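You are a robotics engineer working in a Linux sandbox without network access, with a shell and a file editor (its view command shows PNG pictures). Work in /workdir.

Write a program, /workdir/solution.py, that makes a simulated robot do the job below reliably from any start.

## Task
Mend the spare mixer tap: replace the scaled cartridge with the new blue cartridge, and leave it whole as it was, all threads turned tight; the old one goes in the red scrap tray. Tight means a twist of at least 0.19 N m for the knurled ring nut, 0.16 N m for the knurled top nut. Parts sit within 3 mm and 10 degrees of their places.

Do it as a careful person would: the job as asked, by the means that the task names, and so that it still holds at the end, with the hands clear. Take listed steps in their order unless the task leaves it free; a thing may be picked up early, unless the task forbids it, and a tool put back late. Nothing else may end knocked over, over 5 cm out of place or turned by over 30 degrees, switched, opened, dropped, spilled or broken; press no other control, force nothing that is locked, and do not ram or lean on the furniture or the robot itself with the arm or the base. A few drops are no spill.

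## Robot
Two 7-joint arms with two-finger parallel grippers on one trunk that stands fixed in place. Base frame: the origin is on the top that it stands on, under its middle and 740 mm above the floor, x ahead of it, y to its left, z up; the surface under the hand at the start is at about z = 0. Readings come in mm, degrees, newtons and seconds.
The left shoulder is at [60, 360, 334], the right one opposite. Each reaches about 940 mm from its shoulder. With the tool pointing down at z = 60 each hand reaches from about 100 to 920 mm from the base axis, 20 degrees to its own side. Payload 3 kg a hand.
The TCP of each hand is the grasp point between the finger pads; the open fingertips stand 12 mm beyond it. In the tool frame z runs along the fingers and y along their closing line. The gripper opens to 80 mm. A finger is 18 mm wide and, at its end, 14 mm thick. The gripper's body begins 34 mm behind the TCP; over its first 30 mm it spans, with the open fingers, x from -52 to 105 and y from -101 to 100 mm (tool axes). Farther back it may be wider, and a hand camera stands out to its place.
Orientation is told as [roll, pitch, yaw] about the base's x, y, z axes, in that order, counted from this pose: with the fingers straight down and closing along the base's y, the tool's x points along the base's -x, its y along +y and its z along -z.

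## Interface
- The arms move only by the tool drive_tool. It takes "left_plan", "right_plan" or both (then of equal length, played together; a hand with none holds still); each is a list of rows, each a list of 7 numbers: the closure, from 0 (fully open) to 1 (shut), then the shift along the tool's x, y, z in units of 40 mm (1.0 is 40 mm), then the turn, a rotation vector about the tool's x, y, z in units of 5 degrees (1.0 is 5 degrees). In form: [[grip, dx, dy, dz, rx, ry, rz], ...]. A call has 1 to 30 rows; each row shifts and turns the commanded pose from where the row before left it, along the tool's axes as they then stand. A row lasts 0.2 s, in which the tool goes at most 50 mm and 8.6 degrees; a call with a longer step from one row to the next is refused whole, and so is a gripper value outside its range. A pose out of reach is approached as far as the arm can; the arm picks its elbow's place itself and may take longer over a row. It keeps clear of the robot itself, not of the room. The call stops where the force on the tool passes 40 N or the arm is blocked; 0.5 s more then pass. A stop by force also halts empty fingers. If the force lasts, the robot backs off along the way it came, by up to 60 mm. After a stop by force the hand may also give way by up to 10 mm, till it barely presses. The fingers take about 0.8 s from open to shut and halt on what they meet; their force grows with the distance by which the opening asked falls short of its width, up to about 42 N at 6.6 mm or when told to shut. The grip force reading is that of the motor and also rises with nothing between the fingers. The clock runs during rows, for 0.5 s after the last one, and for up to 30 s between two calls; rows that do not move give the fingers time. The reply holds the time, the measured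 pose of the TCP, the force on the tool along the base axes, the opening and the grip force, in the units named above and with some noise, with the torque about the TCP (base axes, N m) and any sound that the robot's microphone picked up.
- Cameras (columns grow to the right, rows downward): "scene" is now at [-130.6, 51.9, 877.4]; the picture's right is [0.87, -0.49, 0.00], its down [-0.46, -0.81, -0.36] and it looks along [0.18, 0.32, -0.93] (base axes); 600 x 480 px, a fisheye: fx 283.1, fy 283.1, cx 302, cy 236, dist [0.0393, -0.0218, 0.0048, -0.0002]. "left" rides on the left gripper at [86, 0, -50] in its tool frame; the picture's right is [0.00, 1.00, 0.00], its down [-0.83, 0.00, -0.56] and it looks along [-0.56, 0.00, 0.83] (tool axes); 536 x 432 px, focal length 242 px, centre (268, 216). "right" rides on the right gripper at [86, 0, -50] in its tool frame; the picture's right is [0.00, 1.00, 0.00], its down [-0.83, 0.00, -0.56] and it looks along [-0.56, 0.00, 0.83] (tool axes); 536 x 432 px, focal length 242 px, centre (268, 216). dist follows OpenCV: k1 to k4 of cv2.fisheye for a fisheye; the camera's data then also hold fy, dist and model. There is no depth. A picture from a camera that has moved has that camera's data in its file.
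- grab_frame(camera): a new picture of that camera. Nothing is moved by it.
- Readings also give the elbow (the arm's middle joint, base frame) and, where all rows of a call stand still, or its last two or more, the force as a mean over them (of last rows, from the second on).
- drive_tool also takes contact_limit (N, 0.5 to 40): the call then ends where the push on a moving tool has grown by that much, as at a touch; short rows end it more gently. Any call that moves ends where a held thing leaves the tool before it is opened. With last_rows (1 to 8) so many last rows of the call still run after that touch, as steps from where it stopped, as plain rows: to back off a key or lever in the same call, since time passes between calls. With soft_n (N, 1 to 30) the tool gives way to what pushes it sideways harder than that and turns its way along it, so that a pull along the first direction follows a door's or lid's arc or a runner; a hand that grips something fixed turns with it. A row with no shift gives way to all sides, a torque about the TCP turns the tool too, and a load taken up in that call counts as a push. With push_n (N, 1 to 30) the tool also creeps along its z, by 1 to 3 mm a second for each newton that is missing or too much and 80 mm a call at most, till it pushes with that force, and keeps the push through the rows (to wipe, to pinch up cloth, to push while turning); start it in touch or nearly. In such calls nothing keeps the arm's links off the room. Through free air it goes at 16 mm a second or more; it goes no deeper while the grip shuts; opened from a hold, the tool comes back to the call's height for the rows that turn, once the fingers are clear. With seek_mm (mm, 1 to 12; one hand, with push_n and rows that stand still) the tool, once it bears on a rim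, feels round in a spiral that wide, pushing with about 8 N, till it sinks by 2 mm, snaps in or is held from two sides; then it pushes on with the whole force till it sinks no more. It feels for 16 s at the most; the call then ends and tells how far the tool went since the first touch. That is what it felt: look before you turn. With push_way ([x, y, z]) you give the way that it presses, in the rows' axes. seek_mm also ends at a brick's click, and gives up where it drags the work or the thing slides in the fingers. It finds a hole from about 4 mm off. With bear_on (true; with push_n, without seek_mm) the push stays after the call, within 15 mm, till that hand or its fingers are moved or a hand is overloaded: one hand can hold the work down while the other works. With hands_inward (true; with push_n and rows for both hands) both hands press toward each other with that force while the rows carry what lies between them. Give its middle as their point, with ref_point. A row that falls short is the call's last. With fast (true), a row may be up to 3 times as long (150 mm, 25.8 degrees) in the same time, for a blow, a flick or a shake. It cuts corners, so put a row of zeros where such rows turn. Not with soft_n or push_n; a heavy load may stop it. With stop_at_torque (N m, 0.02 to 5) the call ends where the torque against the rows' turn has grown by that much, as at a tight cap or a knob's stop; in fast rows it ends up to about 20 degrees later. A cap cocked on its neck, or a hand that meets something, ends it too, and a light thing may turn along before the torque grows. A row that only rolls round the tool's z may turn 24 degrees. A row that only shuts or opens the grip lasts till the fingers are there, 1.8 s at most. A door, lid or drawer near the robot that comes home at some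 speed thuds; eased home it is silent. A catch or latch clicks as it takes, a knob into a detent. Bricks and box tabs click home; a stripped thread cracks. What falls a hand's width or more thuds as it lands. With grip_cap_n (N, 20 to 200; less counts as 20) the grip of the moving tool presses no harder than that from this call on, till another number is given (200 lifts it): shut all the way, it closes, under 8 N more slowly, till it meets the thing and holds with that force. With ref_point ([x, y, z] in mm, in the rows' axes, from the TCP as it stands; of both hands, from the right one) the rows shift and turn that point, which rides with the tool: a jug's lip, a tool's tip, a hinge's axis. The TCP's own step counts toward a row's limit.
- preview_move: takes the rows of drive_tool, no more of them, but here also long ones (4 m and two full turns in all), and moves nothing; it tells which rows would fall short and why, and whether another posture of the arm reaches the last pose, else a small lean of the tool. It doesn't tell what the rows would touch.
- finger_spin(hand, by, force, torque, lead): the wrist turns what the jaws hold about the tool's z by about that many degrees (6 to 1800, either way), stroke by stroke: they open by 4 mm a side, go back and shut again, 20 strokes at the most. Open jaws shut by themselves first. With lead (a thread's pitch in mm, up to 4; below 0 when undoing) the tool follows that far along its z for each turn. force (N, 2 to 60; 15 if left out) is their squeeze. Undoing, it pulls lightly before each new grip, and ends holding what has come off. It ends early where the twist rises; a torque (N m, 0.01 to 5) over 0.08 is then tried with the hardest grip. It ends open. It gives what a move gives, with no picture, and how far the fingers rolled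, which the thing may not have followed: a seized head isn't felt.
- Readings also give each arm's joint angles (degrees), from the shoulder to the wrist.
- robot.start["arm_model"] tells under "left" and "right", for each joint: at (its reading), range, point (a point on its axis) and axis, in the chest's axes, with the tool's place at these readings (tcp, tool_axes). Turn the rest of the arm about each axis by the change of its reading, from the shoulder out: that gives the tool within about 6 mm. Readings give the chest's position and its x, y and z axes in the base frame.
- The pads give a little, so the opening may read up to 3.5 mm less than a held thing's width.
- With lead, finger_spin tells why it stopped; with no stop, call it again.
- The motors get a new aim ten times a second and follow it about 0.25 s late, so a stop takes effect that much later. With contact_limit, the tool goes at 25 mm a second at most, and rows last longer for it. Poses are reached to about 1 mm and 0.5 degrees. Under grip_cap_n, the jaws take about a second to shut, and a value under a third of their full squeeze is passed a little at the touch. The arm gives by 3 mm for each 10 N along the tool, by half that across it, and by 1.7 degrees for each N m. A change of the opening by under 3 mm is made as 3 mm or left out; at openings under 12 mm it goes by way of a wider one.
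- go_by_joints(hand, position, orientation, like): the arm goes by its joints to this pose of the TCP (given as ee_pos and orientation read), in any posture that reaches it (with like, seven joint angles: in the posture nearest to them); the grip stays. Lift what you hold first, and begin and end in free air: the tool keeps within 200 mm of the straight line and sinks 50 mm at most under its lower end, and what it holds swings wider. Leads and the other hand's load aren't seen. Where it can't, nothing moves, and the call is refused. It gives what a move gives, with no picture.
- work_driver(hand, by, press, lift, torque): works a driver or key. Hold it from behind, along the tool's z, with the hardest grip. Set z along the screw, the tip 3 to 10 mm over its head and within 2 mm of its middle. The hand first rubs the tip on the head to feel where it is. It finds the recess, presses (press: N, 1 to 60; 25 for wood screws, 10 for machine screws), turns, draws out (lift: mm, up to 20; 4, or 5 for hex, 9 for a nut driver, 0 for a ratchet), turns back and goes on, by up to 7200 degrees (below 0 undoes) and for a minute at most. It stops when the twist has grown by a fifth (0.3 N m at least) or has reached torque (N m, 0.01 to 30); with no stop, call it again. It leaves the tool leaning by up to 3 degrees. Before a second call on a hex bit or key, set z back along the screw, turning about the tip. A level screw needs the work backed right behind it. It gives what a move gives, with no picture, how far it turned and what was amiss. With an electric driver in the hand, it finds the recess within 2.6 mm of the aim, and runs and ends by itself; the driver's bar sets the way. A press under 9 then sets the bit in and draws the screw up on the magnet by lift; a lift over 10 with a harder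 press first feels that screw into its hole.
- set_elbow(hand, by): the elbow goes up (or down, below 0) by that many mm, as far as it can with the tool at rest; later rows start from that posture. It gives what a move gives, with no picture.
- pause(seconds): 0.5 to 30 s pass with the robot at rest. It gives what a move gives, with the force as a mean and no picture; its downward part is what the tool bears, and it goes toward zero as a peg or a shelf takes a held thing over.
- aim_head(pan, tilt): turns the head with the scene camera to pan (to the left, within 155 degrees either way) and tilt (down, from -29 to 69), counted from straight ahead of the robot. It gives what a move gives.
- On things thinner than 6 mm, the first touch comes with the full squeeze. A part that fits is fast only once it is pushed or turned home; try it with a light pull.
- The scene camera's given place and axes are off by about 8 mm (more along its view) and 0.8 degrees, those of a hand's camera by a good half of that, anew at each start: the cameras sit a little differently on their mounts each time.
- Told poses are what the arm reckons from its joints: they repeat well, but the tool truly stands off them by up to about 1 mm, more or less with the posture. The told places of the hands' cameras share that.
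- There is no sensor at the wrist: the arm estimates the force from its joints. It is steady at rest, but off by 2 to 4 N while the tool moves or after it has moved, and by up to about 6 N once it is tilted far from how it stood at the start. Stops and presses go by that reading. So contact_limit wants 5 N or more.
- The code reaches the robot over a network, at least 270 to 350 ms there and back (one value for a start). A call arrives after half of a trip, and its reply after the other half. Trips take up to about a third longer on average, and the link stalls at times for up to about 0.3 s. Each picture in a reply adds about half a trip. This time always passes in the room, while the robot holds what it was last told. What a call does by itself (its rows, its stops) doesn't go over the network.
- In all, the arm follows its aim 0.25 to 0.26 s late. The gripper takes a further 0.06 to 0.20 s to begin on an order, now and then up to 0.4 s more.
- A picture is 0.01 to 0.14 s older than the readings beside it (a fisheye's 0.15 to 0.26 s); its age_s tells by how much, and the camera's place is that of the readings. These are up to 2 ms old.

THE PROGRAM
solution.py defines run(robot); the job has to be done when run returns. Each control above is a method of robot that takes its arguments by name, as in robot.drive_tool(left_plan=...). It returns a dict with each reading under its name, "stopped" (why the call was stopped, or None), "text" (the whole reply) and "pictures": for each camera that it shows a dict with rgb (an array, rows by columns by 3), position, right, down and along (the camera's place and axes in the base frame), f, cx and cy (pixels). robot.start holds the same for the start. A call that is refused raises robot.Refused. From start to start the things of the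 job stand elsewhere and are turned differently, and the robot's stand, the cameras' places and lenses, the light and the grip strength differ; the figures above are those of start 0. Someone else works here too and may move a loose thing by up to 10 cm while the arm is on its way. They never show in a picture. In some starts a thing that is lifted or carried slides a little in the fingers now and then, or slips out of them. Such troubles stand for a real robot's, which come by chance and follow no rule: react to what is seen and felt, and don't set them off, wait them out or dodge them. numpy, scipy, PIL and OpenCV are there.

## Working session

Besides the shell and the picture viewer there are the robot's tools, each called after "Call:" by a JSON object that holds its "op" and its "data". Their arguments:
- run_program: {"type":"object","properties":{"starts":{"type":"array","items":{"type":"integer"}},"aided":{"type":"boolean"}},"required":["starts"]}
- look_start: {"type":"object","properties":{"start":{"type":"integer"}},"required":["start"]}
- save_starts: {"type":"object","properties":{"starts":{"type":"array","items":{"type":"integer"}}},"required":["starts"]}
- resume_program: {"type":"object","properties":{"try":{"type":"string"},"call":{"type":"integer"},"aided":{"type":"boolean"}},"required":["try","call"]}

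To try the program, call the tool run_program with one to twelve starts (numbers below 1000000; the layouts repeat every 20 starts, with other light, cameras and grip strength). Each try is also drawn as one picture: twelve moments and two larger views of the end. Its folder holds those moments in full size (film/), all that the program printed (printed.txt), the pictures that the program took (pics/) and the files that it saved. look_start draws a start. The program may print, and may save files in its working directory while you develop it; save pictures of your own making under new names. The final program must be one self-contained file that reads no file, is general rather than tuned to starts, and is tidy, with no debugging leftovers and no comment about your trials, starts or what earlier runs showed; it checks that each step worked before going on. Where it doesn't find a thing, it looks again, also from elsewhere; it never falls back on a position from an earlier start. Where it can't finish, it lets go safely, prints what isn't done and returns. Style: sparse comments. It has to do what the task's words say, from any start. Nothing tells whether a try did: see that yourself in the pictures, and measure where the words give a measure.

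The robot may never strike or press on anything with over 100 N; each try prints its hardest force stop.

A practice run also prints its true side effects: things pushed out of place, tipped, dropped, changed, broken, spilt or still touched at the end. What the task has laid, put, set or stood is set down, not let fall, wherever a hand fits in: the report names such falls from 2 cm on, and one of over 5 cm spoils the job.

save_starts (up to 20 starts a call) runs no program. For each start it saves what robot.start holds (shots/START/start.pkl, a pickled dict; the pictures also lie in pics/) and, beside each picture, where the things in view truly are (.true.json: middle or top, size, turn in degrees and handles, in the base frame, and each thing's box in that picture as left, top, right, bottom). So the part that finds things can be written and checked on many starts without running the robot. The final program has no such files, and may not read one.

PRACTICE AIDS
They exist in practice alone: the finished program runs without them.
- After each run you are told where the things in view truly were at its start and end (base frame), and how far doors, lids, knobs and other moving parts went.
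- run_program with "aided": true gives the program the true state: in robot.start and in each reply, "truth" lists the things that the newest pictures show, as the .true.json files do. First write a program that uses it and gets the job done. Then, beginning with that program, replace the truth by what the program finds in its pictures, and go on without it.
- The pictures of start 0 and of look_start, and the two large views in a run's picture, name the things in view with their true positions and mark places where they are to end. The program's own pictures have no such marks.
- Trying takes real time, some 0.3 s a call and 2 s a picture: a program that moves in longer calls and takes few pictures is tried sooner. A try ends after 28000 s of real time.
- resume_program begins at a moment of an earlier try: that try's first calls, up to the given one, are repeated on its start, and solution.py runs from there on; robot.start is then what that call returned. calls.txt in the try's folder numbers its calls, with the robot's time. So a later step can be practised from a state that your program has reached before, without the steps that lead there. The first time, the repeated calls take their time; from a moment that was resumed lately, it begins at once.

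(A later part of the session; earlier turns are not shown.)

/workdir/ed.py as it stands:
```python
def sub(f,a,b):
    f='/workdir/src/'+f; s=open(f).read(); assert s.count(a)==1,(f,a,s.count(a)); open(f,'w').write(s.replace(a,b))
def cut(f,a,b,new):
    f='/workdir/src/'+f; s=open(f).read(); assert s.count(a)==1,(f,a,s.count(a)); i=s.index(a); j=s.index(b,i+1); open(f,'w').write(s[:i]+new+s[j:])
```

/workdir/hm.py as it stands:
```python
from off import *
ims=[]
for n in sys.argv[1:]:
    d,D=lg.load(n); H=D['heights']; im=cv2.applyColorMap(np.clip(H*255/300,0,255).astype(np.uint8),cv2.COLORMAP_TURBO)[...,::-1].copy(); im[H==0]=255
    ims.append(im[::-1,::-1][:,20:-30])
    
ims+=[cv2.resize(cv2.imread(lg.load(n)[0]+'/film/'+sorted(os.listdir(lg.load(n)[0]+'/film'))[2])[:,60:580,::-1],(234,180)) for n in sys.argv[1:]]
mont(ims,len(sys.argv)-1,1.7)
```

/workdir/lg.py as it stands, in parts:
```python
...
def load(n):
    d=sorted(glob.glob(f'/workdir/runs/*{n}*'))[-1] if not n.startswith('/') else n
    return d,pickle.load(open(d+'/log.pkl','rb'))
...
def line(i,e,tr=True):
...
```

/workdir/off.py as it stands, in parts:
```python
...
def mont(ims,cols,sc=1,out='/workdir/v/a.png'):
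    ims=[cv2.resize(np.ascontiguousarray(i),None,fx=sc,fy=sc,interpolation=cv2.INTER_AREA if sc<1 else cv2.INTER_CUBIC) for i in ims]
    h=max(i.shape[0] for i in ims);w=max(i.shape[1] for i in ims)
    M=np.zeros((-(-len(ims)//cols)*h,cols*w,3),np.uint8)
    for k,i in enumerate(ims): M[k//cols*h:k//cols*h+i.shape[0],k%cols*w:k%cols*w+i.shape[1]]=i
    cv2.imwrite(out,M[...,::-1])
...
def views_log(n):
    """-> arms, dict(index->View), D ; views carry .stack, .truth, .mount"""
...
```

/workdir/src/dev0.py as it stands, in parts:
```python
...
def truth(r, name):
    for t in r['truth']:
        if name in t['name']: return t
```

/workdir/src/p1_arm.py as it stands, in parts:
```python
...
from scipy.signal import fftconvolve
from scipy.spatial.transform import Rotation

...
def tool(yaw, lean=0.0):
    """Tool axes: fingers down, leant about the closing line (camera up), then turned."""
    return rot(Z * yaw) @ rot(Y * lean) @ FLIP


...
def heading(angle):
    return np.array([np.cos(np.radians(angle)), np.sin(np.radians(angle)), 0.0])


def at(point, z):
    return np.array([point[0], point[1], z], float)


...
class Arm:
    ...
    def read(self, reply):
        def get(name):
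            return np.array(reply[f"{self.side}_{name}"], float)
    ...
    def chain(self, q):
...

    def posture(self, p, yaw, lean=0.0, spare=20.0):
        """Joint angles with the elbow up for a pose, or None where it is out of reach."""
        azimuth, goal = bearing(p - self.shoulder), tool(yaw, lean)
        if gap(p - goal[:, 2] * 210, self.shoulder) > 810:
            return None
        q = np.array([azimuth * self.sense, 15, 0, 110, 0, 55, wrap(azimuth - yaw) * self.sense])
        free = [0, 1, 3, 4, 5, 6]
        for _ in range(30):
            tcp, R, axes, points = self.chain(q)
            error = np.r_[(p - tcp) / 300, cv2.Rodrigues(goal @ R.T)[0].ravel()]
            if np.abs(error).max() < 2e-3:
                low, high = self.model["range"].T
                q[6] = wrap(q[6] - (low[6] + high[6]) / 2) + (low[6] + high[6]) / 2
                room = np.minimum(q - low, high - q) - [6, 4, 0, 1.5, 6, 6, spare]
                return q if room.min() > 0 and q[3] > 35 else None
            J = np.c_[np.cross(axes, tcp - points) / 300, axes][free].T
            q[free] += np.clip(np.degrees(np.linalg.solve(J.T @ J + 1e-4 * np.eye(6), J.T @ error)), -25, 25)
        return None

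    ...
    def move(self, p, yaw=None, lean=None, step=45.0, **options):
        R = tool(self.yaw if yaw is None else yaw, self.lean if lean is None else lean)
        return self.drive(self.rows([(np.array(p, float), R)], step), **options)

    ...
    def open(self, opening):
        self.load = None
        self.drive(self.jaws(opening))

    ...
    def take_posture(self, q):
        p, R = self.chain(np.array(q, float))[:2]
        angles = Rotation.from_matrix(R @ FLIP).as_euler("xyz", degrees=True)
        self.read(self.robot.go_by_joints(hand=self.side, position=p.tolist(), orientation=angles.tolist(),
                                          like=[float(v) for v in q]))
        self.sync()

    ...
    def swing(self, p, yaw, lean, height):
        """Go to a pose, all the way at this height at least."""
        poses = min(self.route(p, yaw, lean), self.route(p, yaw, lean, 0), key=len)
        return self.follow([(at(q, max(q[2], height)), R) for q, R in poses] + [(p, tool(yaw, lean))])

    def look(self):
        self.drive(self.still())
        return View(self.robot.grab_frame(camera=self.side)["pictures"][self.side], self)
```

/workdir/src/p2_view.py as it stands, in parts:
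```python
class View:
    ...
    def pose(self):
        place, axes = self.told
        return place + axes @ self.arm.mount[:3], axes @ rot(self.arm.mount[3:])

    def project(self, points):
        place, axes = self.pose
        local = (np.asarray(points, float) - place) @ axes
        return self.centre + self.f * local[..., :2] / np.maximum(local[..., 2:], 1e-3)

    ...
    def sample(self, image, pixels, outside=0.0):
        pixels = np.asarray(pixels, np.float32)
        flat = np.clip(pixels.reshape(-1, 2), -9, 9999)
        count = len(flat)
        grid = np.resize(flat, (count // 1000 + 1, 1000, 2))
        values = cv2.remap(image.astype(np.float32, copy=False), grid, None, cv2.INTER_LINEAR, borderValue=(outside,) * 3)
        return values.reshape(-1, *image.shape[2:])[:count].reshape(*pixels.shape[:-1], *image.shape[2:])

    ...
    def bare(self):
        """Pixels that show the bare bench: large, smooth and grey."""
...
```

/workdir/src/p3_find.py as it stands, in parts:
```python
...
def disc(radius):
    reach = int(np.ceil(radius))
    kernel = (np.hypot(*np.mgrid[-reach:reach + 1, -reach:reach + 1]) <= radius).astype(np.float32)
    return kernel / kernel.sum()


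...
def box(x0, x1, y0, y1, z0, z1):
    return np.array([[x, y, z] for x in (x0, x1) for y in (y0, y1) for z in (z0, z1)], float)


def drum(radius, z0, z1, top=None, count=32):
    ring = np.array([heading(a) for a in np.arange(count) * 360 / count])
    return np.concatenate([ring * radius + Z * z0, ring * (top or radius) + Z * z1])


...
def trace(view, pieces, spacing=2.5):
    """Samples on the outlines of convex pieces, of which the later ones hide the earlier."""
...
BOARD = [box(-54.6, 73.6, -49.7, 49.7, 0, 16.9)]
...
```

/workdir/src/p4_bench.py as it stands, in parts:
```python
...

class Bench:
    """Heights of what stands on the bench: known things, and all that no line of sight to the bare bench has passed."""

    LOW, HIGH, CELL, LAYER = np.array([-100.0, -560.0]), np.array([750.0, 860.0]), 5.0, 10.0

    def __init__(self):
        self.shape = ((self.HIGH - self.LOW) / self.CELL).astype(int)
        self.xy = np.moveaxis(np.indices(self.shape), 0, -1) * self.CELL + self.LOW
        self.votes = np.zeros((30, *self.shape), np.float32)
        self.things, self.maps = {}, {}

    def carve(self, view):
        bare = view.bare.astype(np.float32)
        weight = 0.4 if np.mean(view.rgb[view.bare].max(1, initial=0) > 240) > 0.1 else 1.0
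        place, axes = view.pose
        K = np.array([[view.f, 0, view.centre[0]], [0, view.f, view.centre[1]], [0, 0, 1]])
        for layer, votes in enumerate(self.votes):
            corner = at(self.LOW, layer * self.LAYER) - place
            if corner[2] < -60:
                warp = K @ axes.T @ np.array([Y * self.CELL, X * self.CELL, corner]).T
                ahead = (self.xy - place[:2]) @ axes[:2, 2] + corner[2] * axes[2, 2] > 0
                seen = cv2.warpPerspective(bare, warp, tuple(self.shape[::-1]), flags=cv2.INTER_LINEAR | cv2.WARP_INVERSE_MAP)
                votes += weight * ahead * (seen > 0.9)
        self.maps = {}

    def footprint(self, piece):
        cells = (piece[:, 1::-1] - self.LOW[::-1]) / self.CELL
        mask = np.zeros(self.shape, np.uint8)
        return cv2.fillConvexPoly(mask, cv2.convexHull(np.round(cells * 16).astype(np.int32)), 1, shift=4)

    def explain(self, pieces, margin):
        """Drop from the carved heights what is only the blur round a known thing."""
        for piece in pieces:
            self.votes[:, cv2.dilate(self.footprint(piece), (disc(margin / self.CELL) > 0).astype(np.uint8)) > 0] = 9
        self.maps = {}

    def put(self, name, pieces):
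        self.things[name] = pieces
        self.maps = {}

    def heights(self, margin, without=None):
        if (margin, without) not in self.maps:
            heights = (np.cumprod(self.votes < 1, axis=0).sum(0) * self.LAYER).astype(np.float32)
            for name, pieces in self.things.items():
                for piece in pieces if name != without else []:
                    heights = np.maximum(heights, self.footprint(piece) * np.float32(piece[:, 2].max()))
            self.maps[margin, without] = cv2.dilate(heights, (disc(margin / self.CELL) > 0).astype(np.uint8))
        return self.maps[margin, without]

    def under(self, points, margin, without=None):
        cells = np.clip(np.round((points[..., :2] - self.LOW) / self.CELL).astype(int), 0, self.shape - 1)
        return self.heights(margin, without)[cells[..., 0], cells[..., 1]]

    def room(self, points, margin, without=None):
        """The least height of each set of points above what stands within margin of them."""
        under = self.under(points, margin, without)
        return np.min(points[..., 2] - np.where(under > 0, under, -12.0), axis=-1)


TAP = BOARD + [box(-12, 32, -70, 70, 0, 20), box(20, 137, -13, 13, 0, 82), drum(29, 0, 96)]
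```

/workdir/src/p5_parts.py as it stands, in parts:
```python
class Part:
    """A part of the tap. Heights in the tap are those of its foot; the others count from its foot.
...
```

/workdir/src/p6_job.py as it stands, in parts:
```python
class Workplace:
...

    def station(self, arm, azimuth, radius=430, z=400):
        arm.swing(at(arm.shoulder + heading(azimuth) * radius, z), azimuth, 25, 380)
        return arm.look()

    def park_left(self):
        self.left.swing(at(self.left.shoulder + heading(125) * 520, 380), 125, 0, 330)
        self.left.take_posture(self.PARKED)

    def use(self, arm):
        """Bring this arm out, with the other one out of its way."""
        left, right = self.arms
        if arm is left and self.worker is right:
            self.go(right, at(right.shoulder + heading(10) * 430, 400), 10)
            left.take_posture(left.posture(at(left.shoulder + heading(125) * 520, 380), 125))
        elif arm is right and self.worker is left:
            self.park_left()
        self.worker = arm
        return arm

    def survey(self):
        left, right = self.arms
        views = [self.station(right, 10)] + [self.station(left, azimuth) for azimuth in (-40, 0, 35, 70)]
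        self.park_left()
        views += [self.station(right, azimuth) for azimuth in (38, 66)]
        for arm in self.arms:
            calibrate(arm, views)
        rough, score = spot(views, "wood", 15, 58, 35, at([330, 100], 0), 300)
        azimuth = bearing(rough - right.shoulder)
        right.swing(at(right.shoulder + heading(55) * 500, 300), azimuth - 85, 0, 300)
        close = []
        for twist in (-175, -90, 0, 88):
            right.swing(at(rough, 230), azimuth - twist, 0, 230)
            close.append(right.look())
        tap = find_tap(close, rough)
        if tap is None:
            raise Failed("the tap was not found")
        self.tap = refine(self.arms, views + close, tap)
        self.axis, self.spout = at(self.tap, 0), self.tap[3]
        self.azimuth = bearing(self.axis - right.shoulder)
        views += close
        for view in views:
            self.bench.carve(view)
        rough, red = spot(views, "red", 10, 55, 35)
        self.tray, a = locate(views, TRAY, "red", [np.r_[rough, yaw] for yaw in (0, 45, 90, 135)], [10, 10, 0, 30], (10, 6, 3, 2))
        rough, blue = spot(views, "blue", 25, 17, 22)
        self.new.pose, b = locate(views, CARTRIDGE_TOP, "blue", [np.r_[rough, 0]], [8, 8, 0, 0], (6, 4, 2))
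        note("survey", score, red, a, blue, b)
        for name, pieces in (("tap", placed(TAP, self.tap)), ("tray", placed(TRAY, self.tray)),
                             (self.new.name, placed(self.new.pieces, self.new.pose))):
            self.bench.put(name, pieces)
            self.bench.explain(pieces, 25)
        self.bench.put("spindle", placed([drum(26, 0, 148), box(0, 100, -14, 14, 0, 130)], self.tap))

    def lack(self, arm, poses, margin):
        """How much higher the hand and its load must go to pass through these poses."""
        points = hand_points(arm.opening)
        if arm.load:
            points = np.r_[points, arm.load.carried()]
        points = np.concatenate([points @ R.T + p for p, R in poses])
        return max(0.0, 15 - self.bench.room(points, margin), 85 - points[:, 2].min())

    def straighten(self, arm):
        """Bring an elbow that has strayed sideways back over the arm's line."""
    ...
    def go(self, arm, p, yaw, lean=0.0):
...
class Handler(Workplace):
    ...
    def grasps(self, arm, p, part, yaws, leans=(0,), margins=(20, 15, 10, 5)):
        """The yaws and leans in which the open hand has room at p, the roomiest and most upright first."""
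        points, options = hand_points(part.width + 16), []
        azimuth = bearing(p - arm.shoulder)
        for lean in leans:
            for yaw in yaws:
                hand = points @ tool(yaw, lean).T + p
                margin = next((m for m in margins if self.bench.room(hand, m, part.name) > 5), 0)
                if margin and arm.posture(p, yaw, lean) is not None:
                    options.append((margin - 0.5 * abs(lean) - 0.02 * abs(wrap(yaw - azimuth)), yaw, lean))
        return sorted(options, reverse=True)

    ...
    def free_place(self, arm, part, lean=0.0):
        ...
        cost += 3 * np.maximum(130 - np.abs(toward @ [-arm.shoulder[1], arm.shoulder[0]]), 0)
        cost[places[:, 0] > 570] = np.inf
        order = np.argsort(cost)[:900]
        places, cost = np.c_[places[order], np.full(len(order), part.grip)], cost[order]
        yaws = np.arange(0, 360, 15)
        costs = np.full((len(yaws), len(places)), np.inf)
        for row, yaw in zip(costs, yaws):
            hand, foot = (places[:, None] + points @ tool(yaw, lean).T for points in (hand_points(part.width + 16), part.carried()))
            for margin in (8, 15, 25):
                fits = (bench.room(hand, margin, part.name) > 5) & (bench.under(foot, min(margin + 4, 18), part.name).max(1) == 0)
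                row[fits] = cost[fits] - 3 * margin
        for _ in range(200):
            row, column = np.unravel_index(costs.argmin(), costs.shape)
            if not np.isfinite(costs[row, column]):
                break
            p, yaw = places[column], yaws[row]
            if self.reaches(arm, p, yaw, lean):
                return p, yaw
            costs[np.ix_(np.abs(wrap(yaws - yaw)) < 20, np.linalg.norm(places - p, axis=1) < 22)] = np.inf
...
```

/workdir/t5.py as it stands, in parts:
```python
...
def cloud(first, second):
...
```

View /workdir/v/a.png

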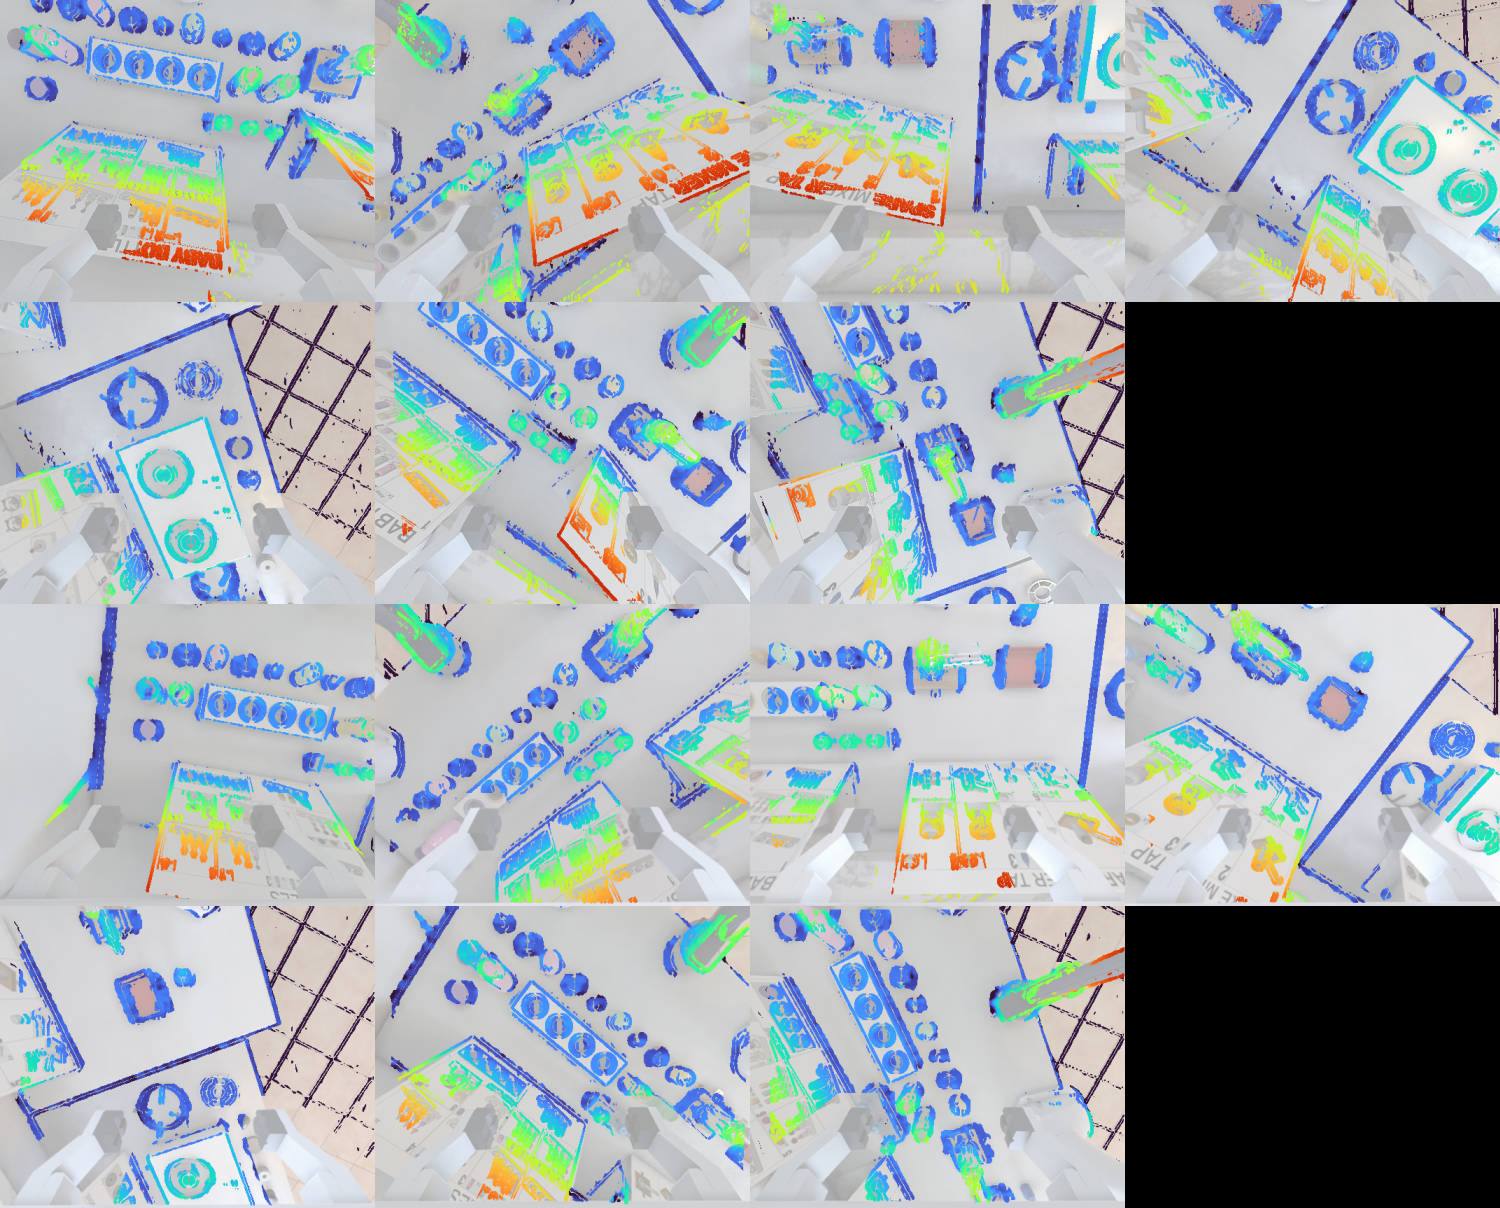

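```bash
cd /workdir && cat > t6.py <<'E'
from t5 import *
def col(H):
    im=cv2.applyColorMap(np.clip(H*255/300,0,255).astype(np.uint8),cv2.COLORMAP_TURBO)[...,::-1].copy(); im[H==0]=255
    return im[::-1,::-1][:,20:-10]
ims=[]
for n in sys.argv[1:]:
    A,V,D=views_log(n); V=list(V.values())
    B=Bench(); solid=np.zeros_like(B.votes)
    for v in V[:14:2]+V[14:]: B.carve(v)
    for v,w in zip(V[:14:2],V[1:14:2]):
        pts,good=cloud(v,w); P=pts[good]
        from scipy.spatial import cKDTree
        P=P[cKDTree(v.body).query(P,distance_upper_bound=110)[0]>110]
        P=P[P[:,2]>-15]
        wgt=(np.linalg.norm(P-v.pose[0],axis=1)/v.f)**2
        idx=np.round(np.c_[np.clip(P[:,2],0,None)/B.LAYER,(P[:,:2]-B.LOW)/B.CELL]).astype(int)
        idx[:,0]=np.minimum(idx[:,0],29)
        ok=(idx>=0).all(1)&(idx<solid.shape).all(1)
        np.add.at(solid,tuple(idx[ok].T),wgt[ok])
    sm=ndimage.uniform_filter(solid,3)*27
    occ=(sm>150)&(solid>10)
    S=(occ*np.arange(1,31)[:,None,None]).max(0)*B.LAYER
    C=B.heights(1)
    Sd=cv2.dilate(S.astype(np.float32),(disc(4)>0).astype(np.uint8))
    M=np.where(Sd>0,np.minimum(C,Sd+10),C); M=np.maximum(M,S*(S>50))
    ims+=[col(C),col(S),col(M)]
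    T={}
    for v in V: T.update(v.truth)
    out=[]
    for k,t in T.items():
        if 'centre' in t and t['size'][2]>35 and t['centre'][2]<200 and abs(t['centre'][0]-300)<400:
            c=np.round((np.array(t['centre'][:2])-B.LOW)/5).astype(int); r=int(min(t['size'][:2])/10)+1
            if (c>r).all() and (c<B.shape-r).all(): out.append(f"{k[:10]} {t['centre'][2]+t['size'][2]/2:.0f}/{S[c[0]-r:c[0]+r+1,c[1]-r:c[1]+r+1].max():.0f}")
    print(n,out[:14])
mont(ims,3,1.9)
E
python t6.py 028_start68 028_start42 028_start43 028_start60
```

```text
028_start68 []
028_start42 []
028_start43 []
028_start60 []
```

View /workdir/v/a.png

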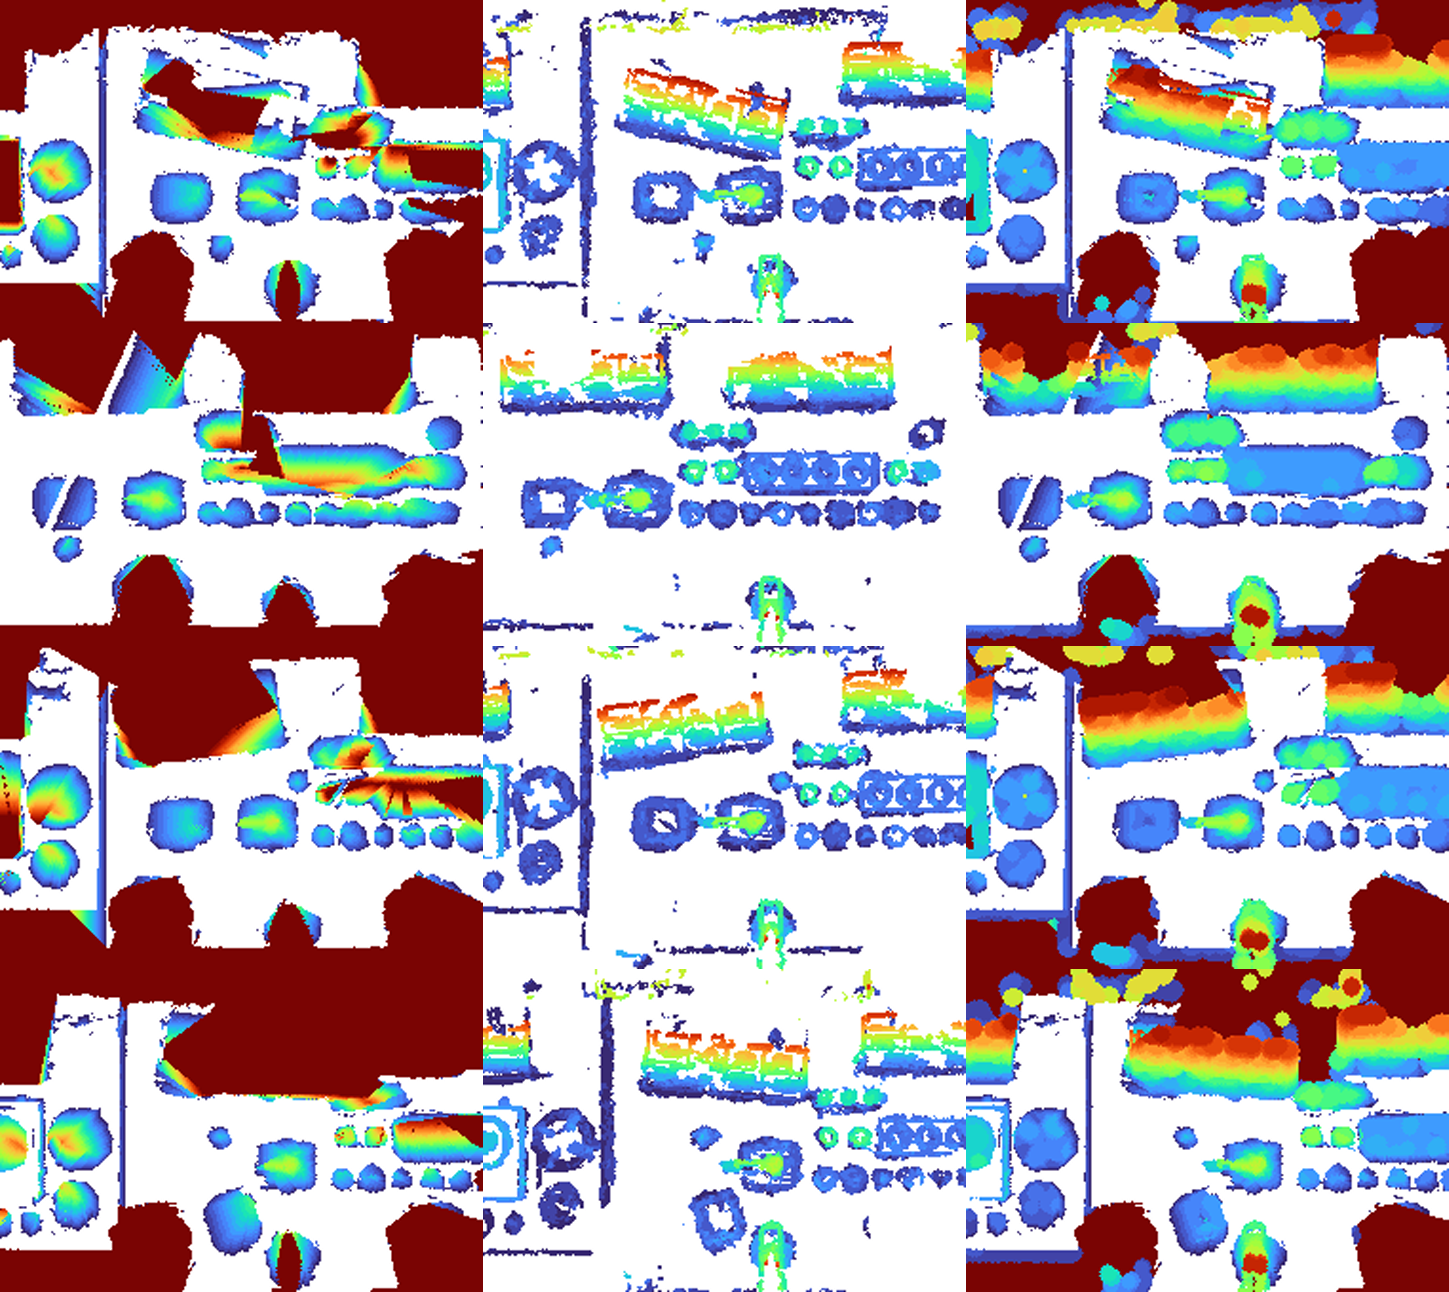

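```bash
cd /workdir
cat > t7.py <<'E'
import lg,glob,pickle,numpy as np
for d in sorted(glob.glob('runs/02[3-7]*')):
    try: D=pickle.load(open(d+'/log.pkl','rb'))
    except Exception as e: continue
    L=D['log']; ey=[(e['reply']['right_elbow'][1],i) for i,e in enumerate(L) if 'right_elbow' in e.get('reply',{})]
    t=[e['reply']['clock'] for e in L if 'clock' in e.get('reply',{})][-1]
    print(d,len(L),int(t),'elbow',min(ey))
    for i,e in enumerate(L):
        r=e.get('reply',{})
        if 'left the tool' in r.get('text','') or 'thud' in r.get('text',''):
            for k in range(i-2,i+1): print('    ',lg.line(k,L[k],False)[:170])
D=pickle.load(open('runs/027_start70/log.pkl','rb'))
for e in D['log'][::-1]:
    tr=[t for t in e.get('reply',{}).get('truth',[]) if 'top nut' in t['name']]
    if tr: print(tr); break
E
python t7.py
```

```text
runs/023_start1 126 264 elbow (-355.1, 2)
runs/024_start1 312 693 elbow (-362.9, 66)
runs/025_start40 79 156 elbow (-401.0, 74)
runs/025_start42 88 169 elbow (-462.0, 81)
runs/025_start43 425 711 elbow (-430.1, 149)
runs/025_start47 25 43 elbow (-357.8, 0)
runs/025_start51 369 644 elbow (-374.0, 211)
runs/025_start58 291 492 elbow (-408.9, 165)
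runs/026_start42 103 178 elbow (-358.9, 0)
runs/026_start43 410 784 elbow (-358.0, 0)
runs/027_start42 754 1353 elbow (-430.0, 223)
runs/027_start60 501 890 elbow (-390.0, 498)
runs/027_start64 476 910 elbow (-364.8, 115)
runs/027_start65 453 809 elbow (-362.2, 138)
     337 599s r mend:lever/install:lever/take:lever/seize:lever/shut:lever [400.1  50.1  14.5] y45 w37.2 F[ 0 -1  2] T-0.01 
     338 LOOK ver/install:lever/take:lever/seize:lever/hold:lever/note:lever 
     339 602s r mend:lever/install:lever/take:lever/seize:lever/feel/move [399.9  50.8  39.1] y45 w13.3 F[0 0 0] T-0.02 STOP stopped in row 5 (right hand): the held thing left
runs/027_start66 446 808 elbow (-355.0, 0)
runs/027_start67 763 1308 elbow (-414.2, 222)
runs/027_start68 454 834 elbow (-384.0, 242)
runs/027_start70 260 430 elbow (-355.1, 1)
     94 174s r remove:top nut/clear_tap:top nut [231.7  93.8 172.2] y110 w22.7 F[-1  1 -1] T0.01 
     95 prev remove:top nut/lay_aside:top nut/go/course/can ok
     96 178s r remove:top nut/lay_aside:top nut/go/follow [335.  159.5 141.2] y-12 w0.0 F[-1  0  1] T0.03 STOP heard: thud | stopped in row 12 (right hand): the held thing lef
[{'name': 'knurled top nut', 'centre': [321.0, 171.0, 8.0], 'size': [24.0, 24.0, 15.0], 'yaw': 145.0, 'tilt': 180, 'foot_top_z': [0.0, 15.0]}]
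```

```bash
cd /workdir && cat > e1.py <<'E'
from ed import *
sub('p4_bench.py','''class Bench:
    """Heights of what stands on the bench: known things, and all that no line of sight to the bare bench has passed."""
''','''def stereo(first, second):
    """Points on the edges that two pictures, taken side by side, both show."""
    (place, axes), (other, _) = first.pose, second.pose
    right = unit(other - place)
    down = unit(np.cross(axes[:, 2], right))
    rays = np.dstack([(np.indices(first.size).T - first.centre) / first.f, np.ones(first.size[::-1])])
    rays = rays @ [right, down, np.cross(right, down)]
    pictures, good = [], True
    for view in (first, second):
        pixels = view.project(view.pose[0] + rays * 100)
        picture = np.clip((view.sample(view.log, pixels) - np.median(view.log)) * 90 + 150, 0, 255)
        pictures.append(np.pad(picture.astype(np.uint8), ((0, 0), (64, 0), (0, 0))))
        good &= cv2.erode(view.sample(view.clear, pixels), np.ones((9, 9))) > 0.99
    shift = cv2.StereoSGBM_create(0, 64, 5, 600, 2400, 1, 31, 15, 80, 1).compute(*pictures)[:, 64:] / 16
    slope = ndimage.gaussian_filter(pictures[0][:, 64:].astype(np.float32), (1.2, 1.2, 0), order=(0, 1, 0))
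    good &= (shift > 5) & (np.abs(slope).max(2) > 2) & (np.arange(first.size[0]) - shift > 6)
    points = place + rays[good] * (first.f * np.linalg.norm(other - place) / shift[good, None])
    return points[(points[:, 2] > -15) & (cKDTree(first.body).query(points)[0] > 110)]


class Bench:
    """Heights of what stands on the bench: known things, what stereo pairs show, and all that hides the bare bench."""
''')
sub('p4_bench.py','''        self.votes = np.zeros((30, *self.shape), np.float32)
        self.things, self.maps = {}, {}
''','''        self.votes, self.solid = np.zeros((2, 30, *self.shape), np.float32)
        self.things, self.maps = {}, {}
        self.seen = self.tall = np.zeros(self.shape, np.float32)

    def cells(self, points):
        return tuple(np.moveaxis(np.clip(np.round((points[..., :2] - self.LOW) / self.CELL).astype(int), 0, self.shape - 1), -1, 0))

    def widen(self, image, margin):
        return cv2.dilate(image, (disc(margin / self.CELL) > 0).astype(np.uint8))

    def measure(self, first, second):
        points = stereo(first, second)
        points = points[((points[:, :2] > self.LOW) & (points[:, :2] < self.HIGH)).all(1)]
        layers = np.clip(np.round(points[:, 2] / self.LAYER), 0, len(self.solid) - 1).astype(int)
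        np.add.at(self.solid, (layers, *self.cells(points)), ((points - first.pose[0]) ** 2).sum(1) / first.f ** 2)
''')
sub('p4_bench.py','''corner[2] * axes[2, 2] > 0''','''corner[2] * axes[2, 2] > 30''')
sub('p4_bench.py','''                votes += weight * ahead * (seen > 0.9)
        self.maps = {}
''','''                votes += weight * ahead * (seen > 0.9)
''')
cut('p4_bench.py','    def explain(','    def put(','''    def conclude(self):
        """Work out the heights of all that was seen, apart from the known things."""
        known = np.max([self.footprint(piece) for pieces in self.things.values() for piece in pieces], axis=0)
        carved = np.cumprod(self.votes < 1, axis=0).sum(0) * self.LAYER * (1 - self.widen(known, 25))
        solid = (ndimage.uniform_filter(self.solid, 3) > 5.5) & (self.solid > 10)
        tops = ((solid.T * np.arange(1, len(solid) + 1)).T.max(0) * self.LAYER * (1 - self.widen(known, 12))).astype(np.float32)
        near = self.widen(tops, 20)
        self.seen = np.maximum(np.where(near > 0, np.minimum(carved, near + 10), carved), tops * (tops > 50)).astype(np.float32)
        self.tall = self.widen(tops * (self.xy[..., 0] > 150), 30)
        self.maps = {}

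''')
cut('p4_bench.py','    def heights(','    def room(','''    def heights(self, margin, without=None):
        if (margin, without) not in self.maps:
            heights = self.seen
            for name, pieces in self.things.items():
                for piece in pieces if name != without else []:
                    heights = np.maximum(heights, self.footprint(piece) * np.float32(piece[:, 2].max()))
            self.maps[margin, without] = self.widen(heights, margin)
        return self.maps[margin, without]

    def under(self, points, margin, without=None):
        return self.heights(margin, without)[self.cells(points)]

    def headroom(self, points):
        """The least height of each set of points above the tall things round the bench."""
        return np.min(points[..., 2] - self.tall[self.cells(points)], axis=-1)

''')
sub('p1_arm.py','from scipy.spatial.transform','from scipy.spatial import cKDTree\nfrom scipy.spatial.transform')
sub('p1_arm.py','def at(point, z):','''def unit(vector):
    return vector / np.linalg.norm(vector, axis=-1, keepdims=True)


def at(point, z):''')
sub('p1_arm.py','    def posture(self','''    def forearm(self, p, R):
        """Points under the bulging end of the forearm, with the tool at one place or at each of many."""
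        side = unit(np.cross(unit((p - self.shoulder) * [1, 1, 0]) - Z, R[:, 2]))
        ahead = np.cross(R[:, 2], side)
        middle = p - R[:, 2] * 210 - ahead * 88
        points = [middle + side * y + ahead * x - Z * z for y in (-70, -20, 30, 80, 130) for x, z in ((-50, 35), (0, 58), (50, 35))]
        return np.stack(points + [middle + side * y + ahead * 130 - Z * 45 for y in (-50, 0, 80)], -2)

    def posture(self''')
cut('p6_job.py','    def station(','    def park_left','''    def station(self, arm, azimuth, radius=430, z=400):
        """Two pictures, side by side, from high over the bench."""
        arm.swing(at(arm.shoulder + heading(azimuth) * radius, z), azimuth, 25, 380)
        first = arm.look()
        arm.move(arm.aim_p + arm.aim_R[:, 1] * 35)
        return first, arm.look()

''')
sub('p6_job.py','''            self.go(right, at(right.shoulder + heading(10) * 430, 400), 10)
''','''            self.straighten(right)
            right.move(at(right.aim_p, max(right.aim_p[2], 240)))
            right.swing(at(right.shoulder + heading(45) * 560, 380), 45, 0, 380)
            right.take_posture(right.posture(at(right.shoulder + heading(20) * 470, 400), 20))
''')
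sub('p6_job.py','''        views = [self.station(right, 10)] + [self.station(left, azimuth) for azimuth in (-40, 0, 35, 70)]
        self.park_left()
        views += [self.station(right, azimuth) for azimuth in (38, 66)]
''','''        pairs = [self.station(right, 10)] + [self.station(left, azimuth) for azimuth in (-40, 0, 35, 70)]
        self.park_left()
        pairs += [self.station(right, azimuth) for azimuth in (38, 66)]
        views = [first for first, _ in pairs]
''')
sub('p6_job.py','''            self.bench.carve(view)
''','''            self.bench.carve(view)
        for pair in pairs:
            self.bench.measure(*pair)
''')
sub('p6_job.py','''            self.bench.explain(pieces, 25)
''','''        self.bench.conclude()
''')
sub('p6_job.py','''        return max(0.0, 15 - self.bench.room(points, margin), 85 - points[:, 2].min())''','''        forearm = np.concatenate([arm.forearm(p, R) for p, R in poses])
        return max(0.0, 15 - self.bench.room(points, margin), 15 - self.bench.headroom(forearm), 85 - points[:, 2].min())''')
sub('p6_job.py','''                if margin and arm.posture''','''                if margin and self.bench.headroom(arm.forearm(p, tool(yaw, lean))) > 5 and arm.posture''')
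sub('p6_job.py','''            for margin in (8, 15, 25):
                fits = (bench.room(hand, margin, part.name) > 5) & (bench.under(foot, min(margin + 4, 18), part.name).max(1) == 0)
''','''            clear = bench.headroom(arm.forearm(places, tool(yaw, lean))) > 20
            for margin in (8, 15, 25):
                fits = clear & (bench.room(hand, margin, part.name) > 5) & (bench.under(foot, min(margin + 4, 18), part.name).max(1) == 0)
''')
E
python e1.py && cat > t8.py <<'E'
from off import *
A,V,D=views_log('027_start68'); a=A['right']
L=D['log']
# check forearm model against chain
for i in (100,150,200,250):
    while 'right_ee_pos' not in L[i].get('reply',{}): i+=1
    a.read(L[i]['reply']); p,R,ax,pts=a.chain(a.q)
    f=a.forearm(a.p,a.R); print(np.round(a.p),'wrist',np.round(pts[5]),np.round(ax[5],2),'model',np.round(f[4]+Z*58),np.round(f[13]+Z*58))
import lg
for i in range(len(lg.load('027_start70')[1]['log'])-12,len(lg.load('027_start70')[1]['log'])): print(lg.line(i,lg.load('027_start70')[1]['log'][i])[:200])
E
python t8.py; python hm.py 027_start70
```

```text
[232.  45. 176.] wrist [199. -35. 384.] [-0.9  0.4  0. ] model [216. -43. 386.] [ 78.  16. 386.]
[560. -70.  37.] wrist [ 487. -116.  245.] [-0.5  0.8 -0. ] model [ 495. -131.  247.] [420.  -1. 247.]
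[231.  44. 174.] wrist [195. -37. 381.] [-0.9  0.4 -0. ] model [215. -45. 384.] [ 77.  13. 383.]
[104. 178.  49.] wrist [110.  91. 256.] [-1.  -0.1  0. ] model [117.  89. 259.] [-33. 102. 259.]
248 prev new cartridge/search:new cartridge/views_of/reaches/course/can NO
249 prev new cartridge/search:new cartridge/views_of/reaches/course/can ok
250 prev take:new cartridge/search:new cartridge/views_of/go/course/can NO
251 prev take:new cartridge/search:new cartridge/views_of/go/course/can ok
252 426s r dge/take:new cartridge/search:new cartridge/views_of/go/follow [285.9 214.9 149.7] y-4 w80.1 F[-2  1  0] T-0.09 
253 427s r artridge/take:new cartridge/search:new cartridge/views_of/look [285.5 215.  149.4] y-4 w80.1 F[-2  0  0] T-0.14 
254 LOOK artridge/take:new cartridge/search:new cartridge/views_of/look new[199 222  36]y-51t0 lev[399 129   8]y-135t0 dome[323 183  14]y113t0 nut[321 171   8]y145t180 old[229 331  40]y-19t0 tray[232 
255 prev new cartridge/search:new cartridge/views_of/reaches/course/can ok
256 prev take:new cartridge/search:new cartridge/views_of/go/course/can ok
257 430s r dge/take:new cartridge/search:new cartridge/views_of/go/follow [268.9 271.3 149.5] y37 w80.1 F[-1  0 -1] T0.11 
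258 431s r artridge/take:new cartridge/search:new cartridge/views_of/look [268.6 271.  149.5] y37 w80.1 F[-2  0 -1] T0.08 
259 LOOK artridge/take:new cartridge/search:new cartridge/views_of/look new[199 222  36]y-51t0 lev[399 129   8]y-135t0 dome[323 183  14]y113t0 nut[321 171   8]y145t180 old[229 331  40]y-19t0 tray[232 
```

View /workdir/v/a.png

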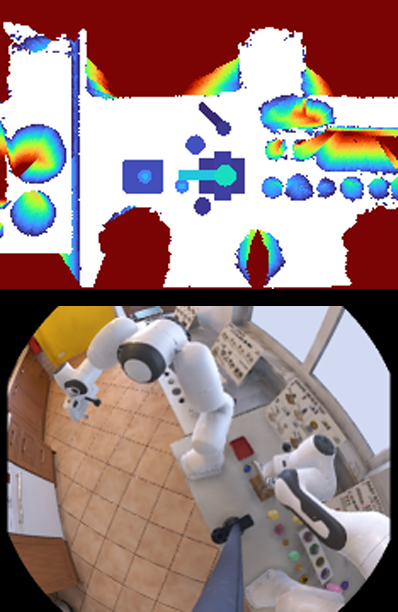

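```bash
cd /workdir && cat > t9.py <<'E'
from off import *
A,V,D=views_log('028_start68'); V=list(V.values()); ims=[]
for v in [V[12]]+V[14:]:
    im=cv2.resize(v.rgb,None,fx=2,fy=2)
    for r,z,c in ((75,0,(255,0,0)),(110,0,(0,255,0)),(150,0,(0,0,255))):
        for p in v.project(drum(r,z,z,count=60)+[60,360,0]): cv2.circle(im,tuple((p*2).astype(int)),2,c,-1)
    b=cv2.resize(v.bare.astype(np.uint8),None,fx=2,fy=2); e=cv2.morphologyEx(b,cv2.MORPH_GRADIENT,np.ones((2,2)))>0; im[e]=(255,255,0)
    ims.append(im)
mont([ims[0],ims[2],ims[3],ims[4]],2,0.62)
E
python t9.py
```

```text
(no output)
```

View /workdir/v/a.png

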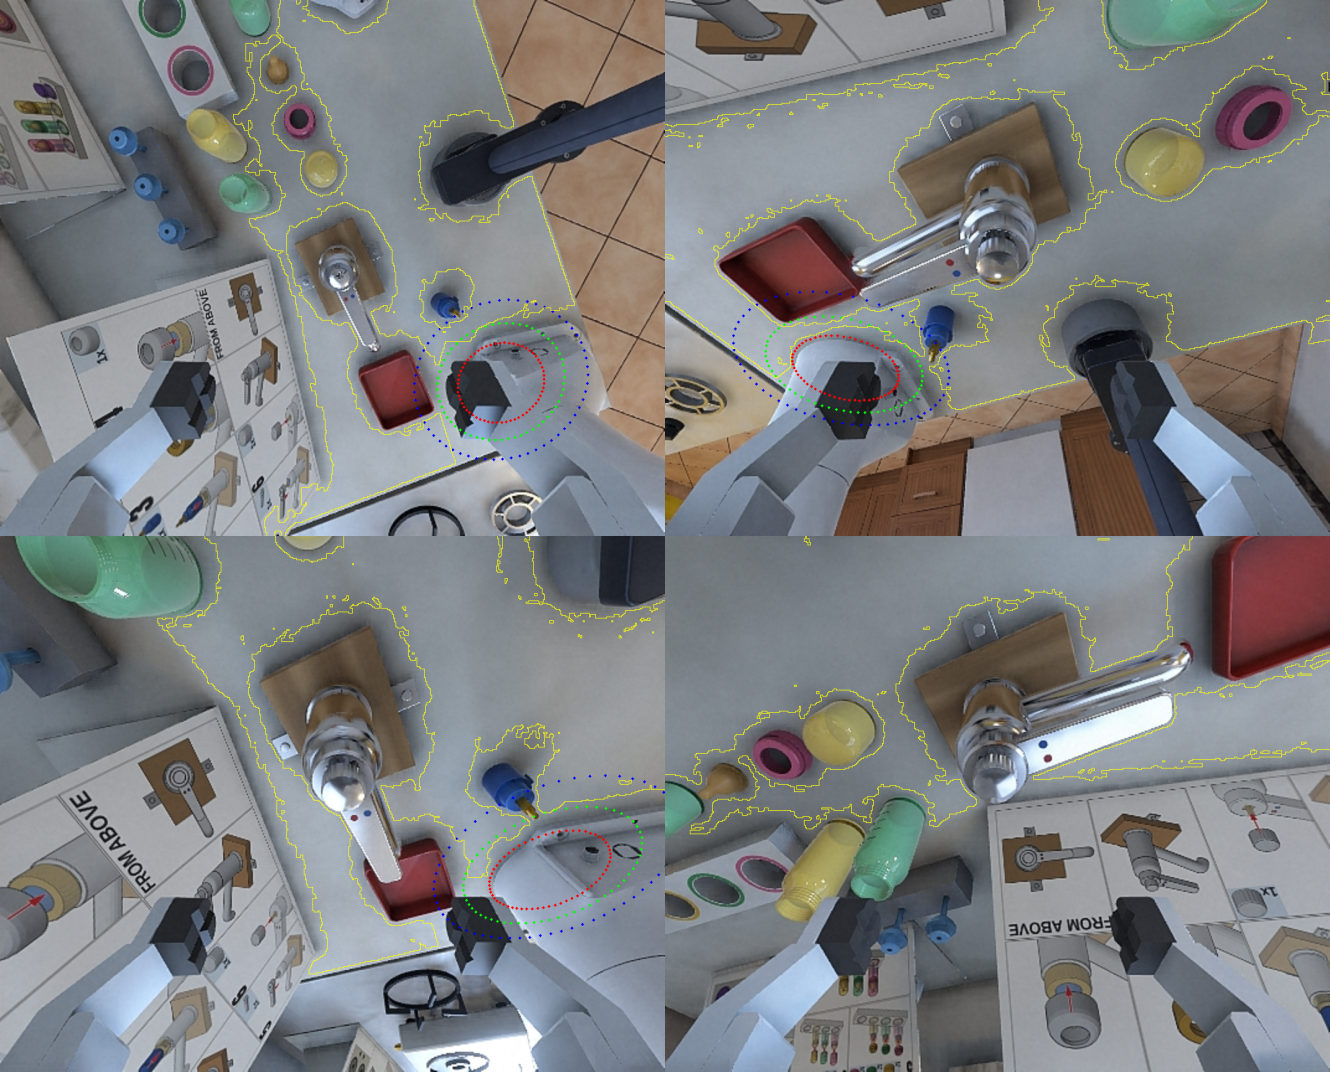

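```bash
cd /workdir && cat > e2.py <<'E'
from ed import *
sub('p4_bench.py','''    def conclude(self):
        """Work out the heights of all that was seen, apart from the known things."""
''','''    def conclude(self, feet):
        """Work out the heights of all that was seen, apart from the known things and the arms' feet."""
        for foot in feet:
            self.put(str(foot), [piece + at(foot, 0) for piece in FOOT])
            self.votes[2:, np.linalg.norm(self.xy - foot[:2], axis=2) < 190] = 1
''')
sub('p4_bench.py','TAP = BOARD +','FOOT = [drum(85, 0, 300), box(-160, 0, -100, 100, 0, 140)]\nTAP = BOARD +')
sub('p6_job.py','self.bench.conclude()','self.bench.conclude([arm.shoulder for arm in self.arms])')
E
python e2.py; grep -h "spy top nut" runs/027*/notes.txt | cut -c1-110; cat > t10.py <<'E'
from off import *
ims=[]
nut=Part("top nut", [(12, 0), (11.6, 12.6)], 15, 14, 23.3, 143, 137.4, 133, 0)
for n in ['027_start60','027_start64','027_start66','027_start68','027_start70','027_start67']:
    A,V,D=views_log(n)
    vs=[v for v in V.values() if 'top nut' in v.stack and 'note' not in v.stack and 'knurled top nut' in v.truth and v.truth['knurled top nut']['centre'][2]<12]
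    for v in vs[:3]:
        v.arm.mount=v.mount; c=at(v.truth['knurled top nut']['centre'],0)
        px=v.project(c+Z*7); im=cv2.resize(v.rgb,None,fx=5,fy=5,interpolation=cv2.INTER_CUBIC)
        ims.append(cv2.getRectSubPix(im,(240,240),tuple(map(float,px*5))))
        for piece in nut.outline:
            for p in trace(v,[piece+c],4)[2]: cv2.circle(ims[-1],tuple(np.round((p-px+0.5)*5+119).astype(int)),1,(0,255,0),-1)
mont(ims,6,1)
E
python t10.py
```

```text
125 spy top nut v1 0.86(0.54)e[ 0.4 -0.1] 0.43(0.18)e[-12.1   0.6] moved1 tilt0
525 spy top nut v1 0.91(0.57)e[ 0.5 -0.4] 0.28(0.20)e[-56.9 125.2] moved1 tilt0
648 spy top nut v1 0.96(0.60)e[ 1.8 -0.8] moved1 tilt0
653 spy top nut v1 0.95(0.61)e[ 1.6 -0.7] 0.70(0.45)e[104.9 -33.2] moved1 tilt0
686 spy top nut v1 0.95(0.61)e[0.9 0. ] moved3 tilt0
691 spy top nut v1 0.93(0.59)e[1. 0.] 0.73(0.46)e[103.4 -31.6] moved3 tilt0
104 spy top nut v1 0.57(0.27)e[ 1.3 -3.6] 0.36(0.17)e[  4.2 -16.6] moved1 tilt0
118 spy top nut v2 1.48(0.89)e[-0.1 -0.1] 0.35(0.21)e[-40.5 112.1] moved1 tilt0
397 spy top nut v1 0.64(0.38)e[ 1.1 -4.2] 0.47(0.34)e[  5.5 111.3] moved0 tilt0
411 spy top nut v2 1.48(0.89)e[-0.4 -0.2] 0.36(0.22)e[-41.5 112.2] moved0 tilt0
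418 spy top nut v1 0.64(0.34)e[ 0.7 -4. ] 0.37(0.15)e[  2.  -14.8] moved0 tilt0
432 spy top nut v2 1.53(0.90)e[-0.4 -0.2] 0.37(0.24)e[-42.9 111.6] moved0 tilt0
439 spy top nut v1 0.68(0.40)e[ 1.  -4.1] 0.48(0.37)e[  5.  111.2] moved0 tilt0
100 spy top nut v1 0.81(0.38)e[-3.9 -0.3] moved0 tilt0
397 spy top nut v1 0.77(0.35)e[-4.6 -0.2] 0.45(0.27)e[-75.7 -60.6] moved0 tilt0
106 spy top nut v1 0.70(0.39)e[ 0.8 -3.2] 0.16(0.13)e[-14.1  14.1] moved0 tilt0
390 spy top nut v1 0.67(0.35)e[ 0.5 -2.6] 0.39(0.25)e[ 65.9 -75.1] moved0 tilt0
108 spy top nut v1 0.72(0.30)e[-3.3  0.5] moved0 tilt0
373 spy top nut v1 0.72(0.32)e[-3.5  1. ] 0.31(0.18)e[-75.2 -58.9] moved0 tilt0
124 spy top nut v1 1.10(0.69)e[-0.7 -0.2] 0.01(0.05)e[ 16.5 -15.6] moved1 tilt0
670 spy top nut v1 1.07(0.66)e[-0.6 -0.3] 0.69(0.41)e[94.8 41.1] moved1 tilt0
101 spy top nut v1 0.92(0.61)e[ 1.  -0.5] 0.42(0.29)e[15.3 -2.8] moved0 tilt0
394 spy top nut v1 0.69(0.39)e[-4.2  0.9] 0.50(0.36)e[15.6 -5.6] moved0 tilt0
112 spy top nut v2 0.63(0.40)e[-1.3 -0.7] 0.43(0.30)e[-109.2   47.4] moved18 tilt180
119 spy top nut v3 0.62(0.39)e[-1.3 -0.7] 0.56(0.40)e[-149.5 -104.5] moved18 tilt180
125 spy top nut v4 0.62(0.35)e[-1.3 -0.6] 0.56(0.40)e[-149.5 -104.5] moved18 tilt180
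132 spy top nut v5 0.71(0.42)e[-1.3 -0.5] 0.43(0.30)e[-199.1 -140.8] moved18 tilt180
```

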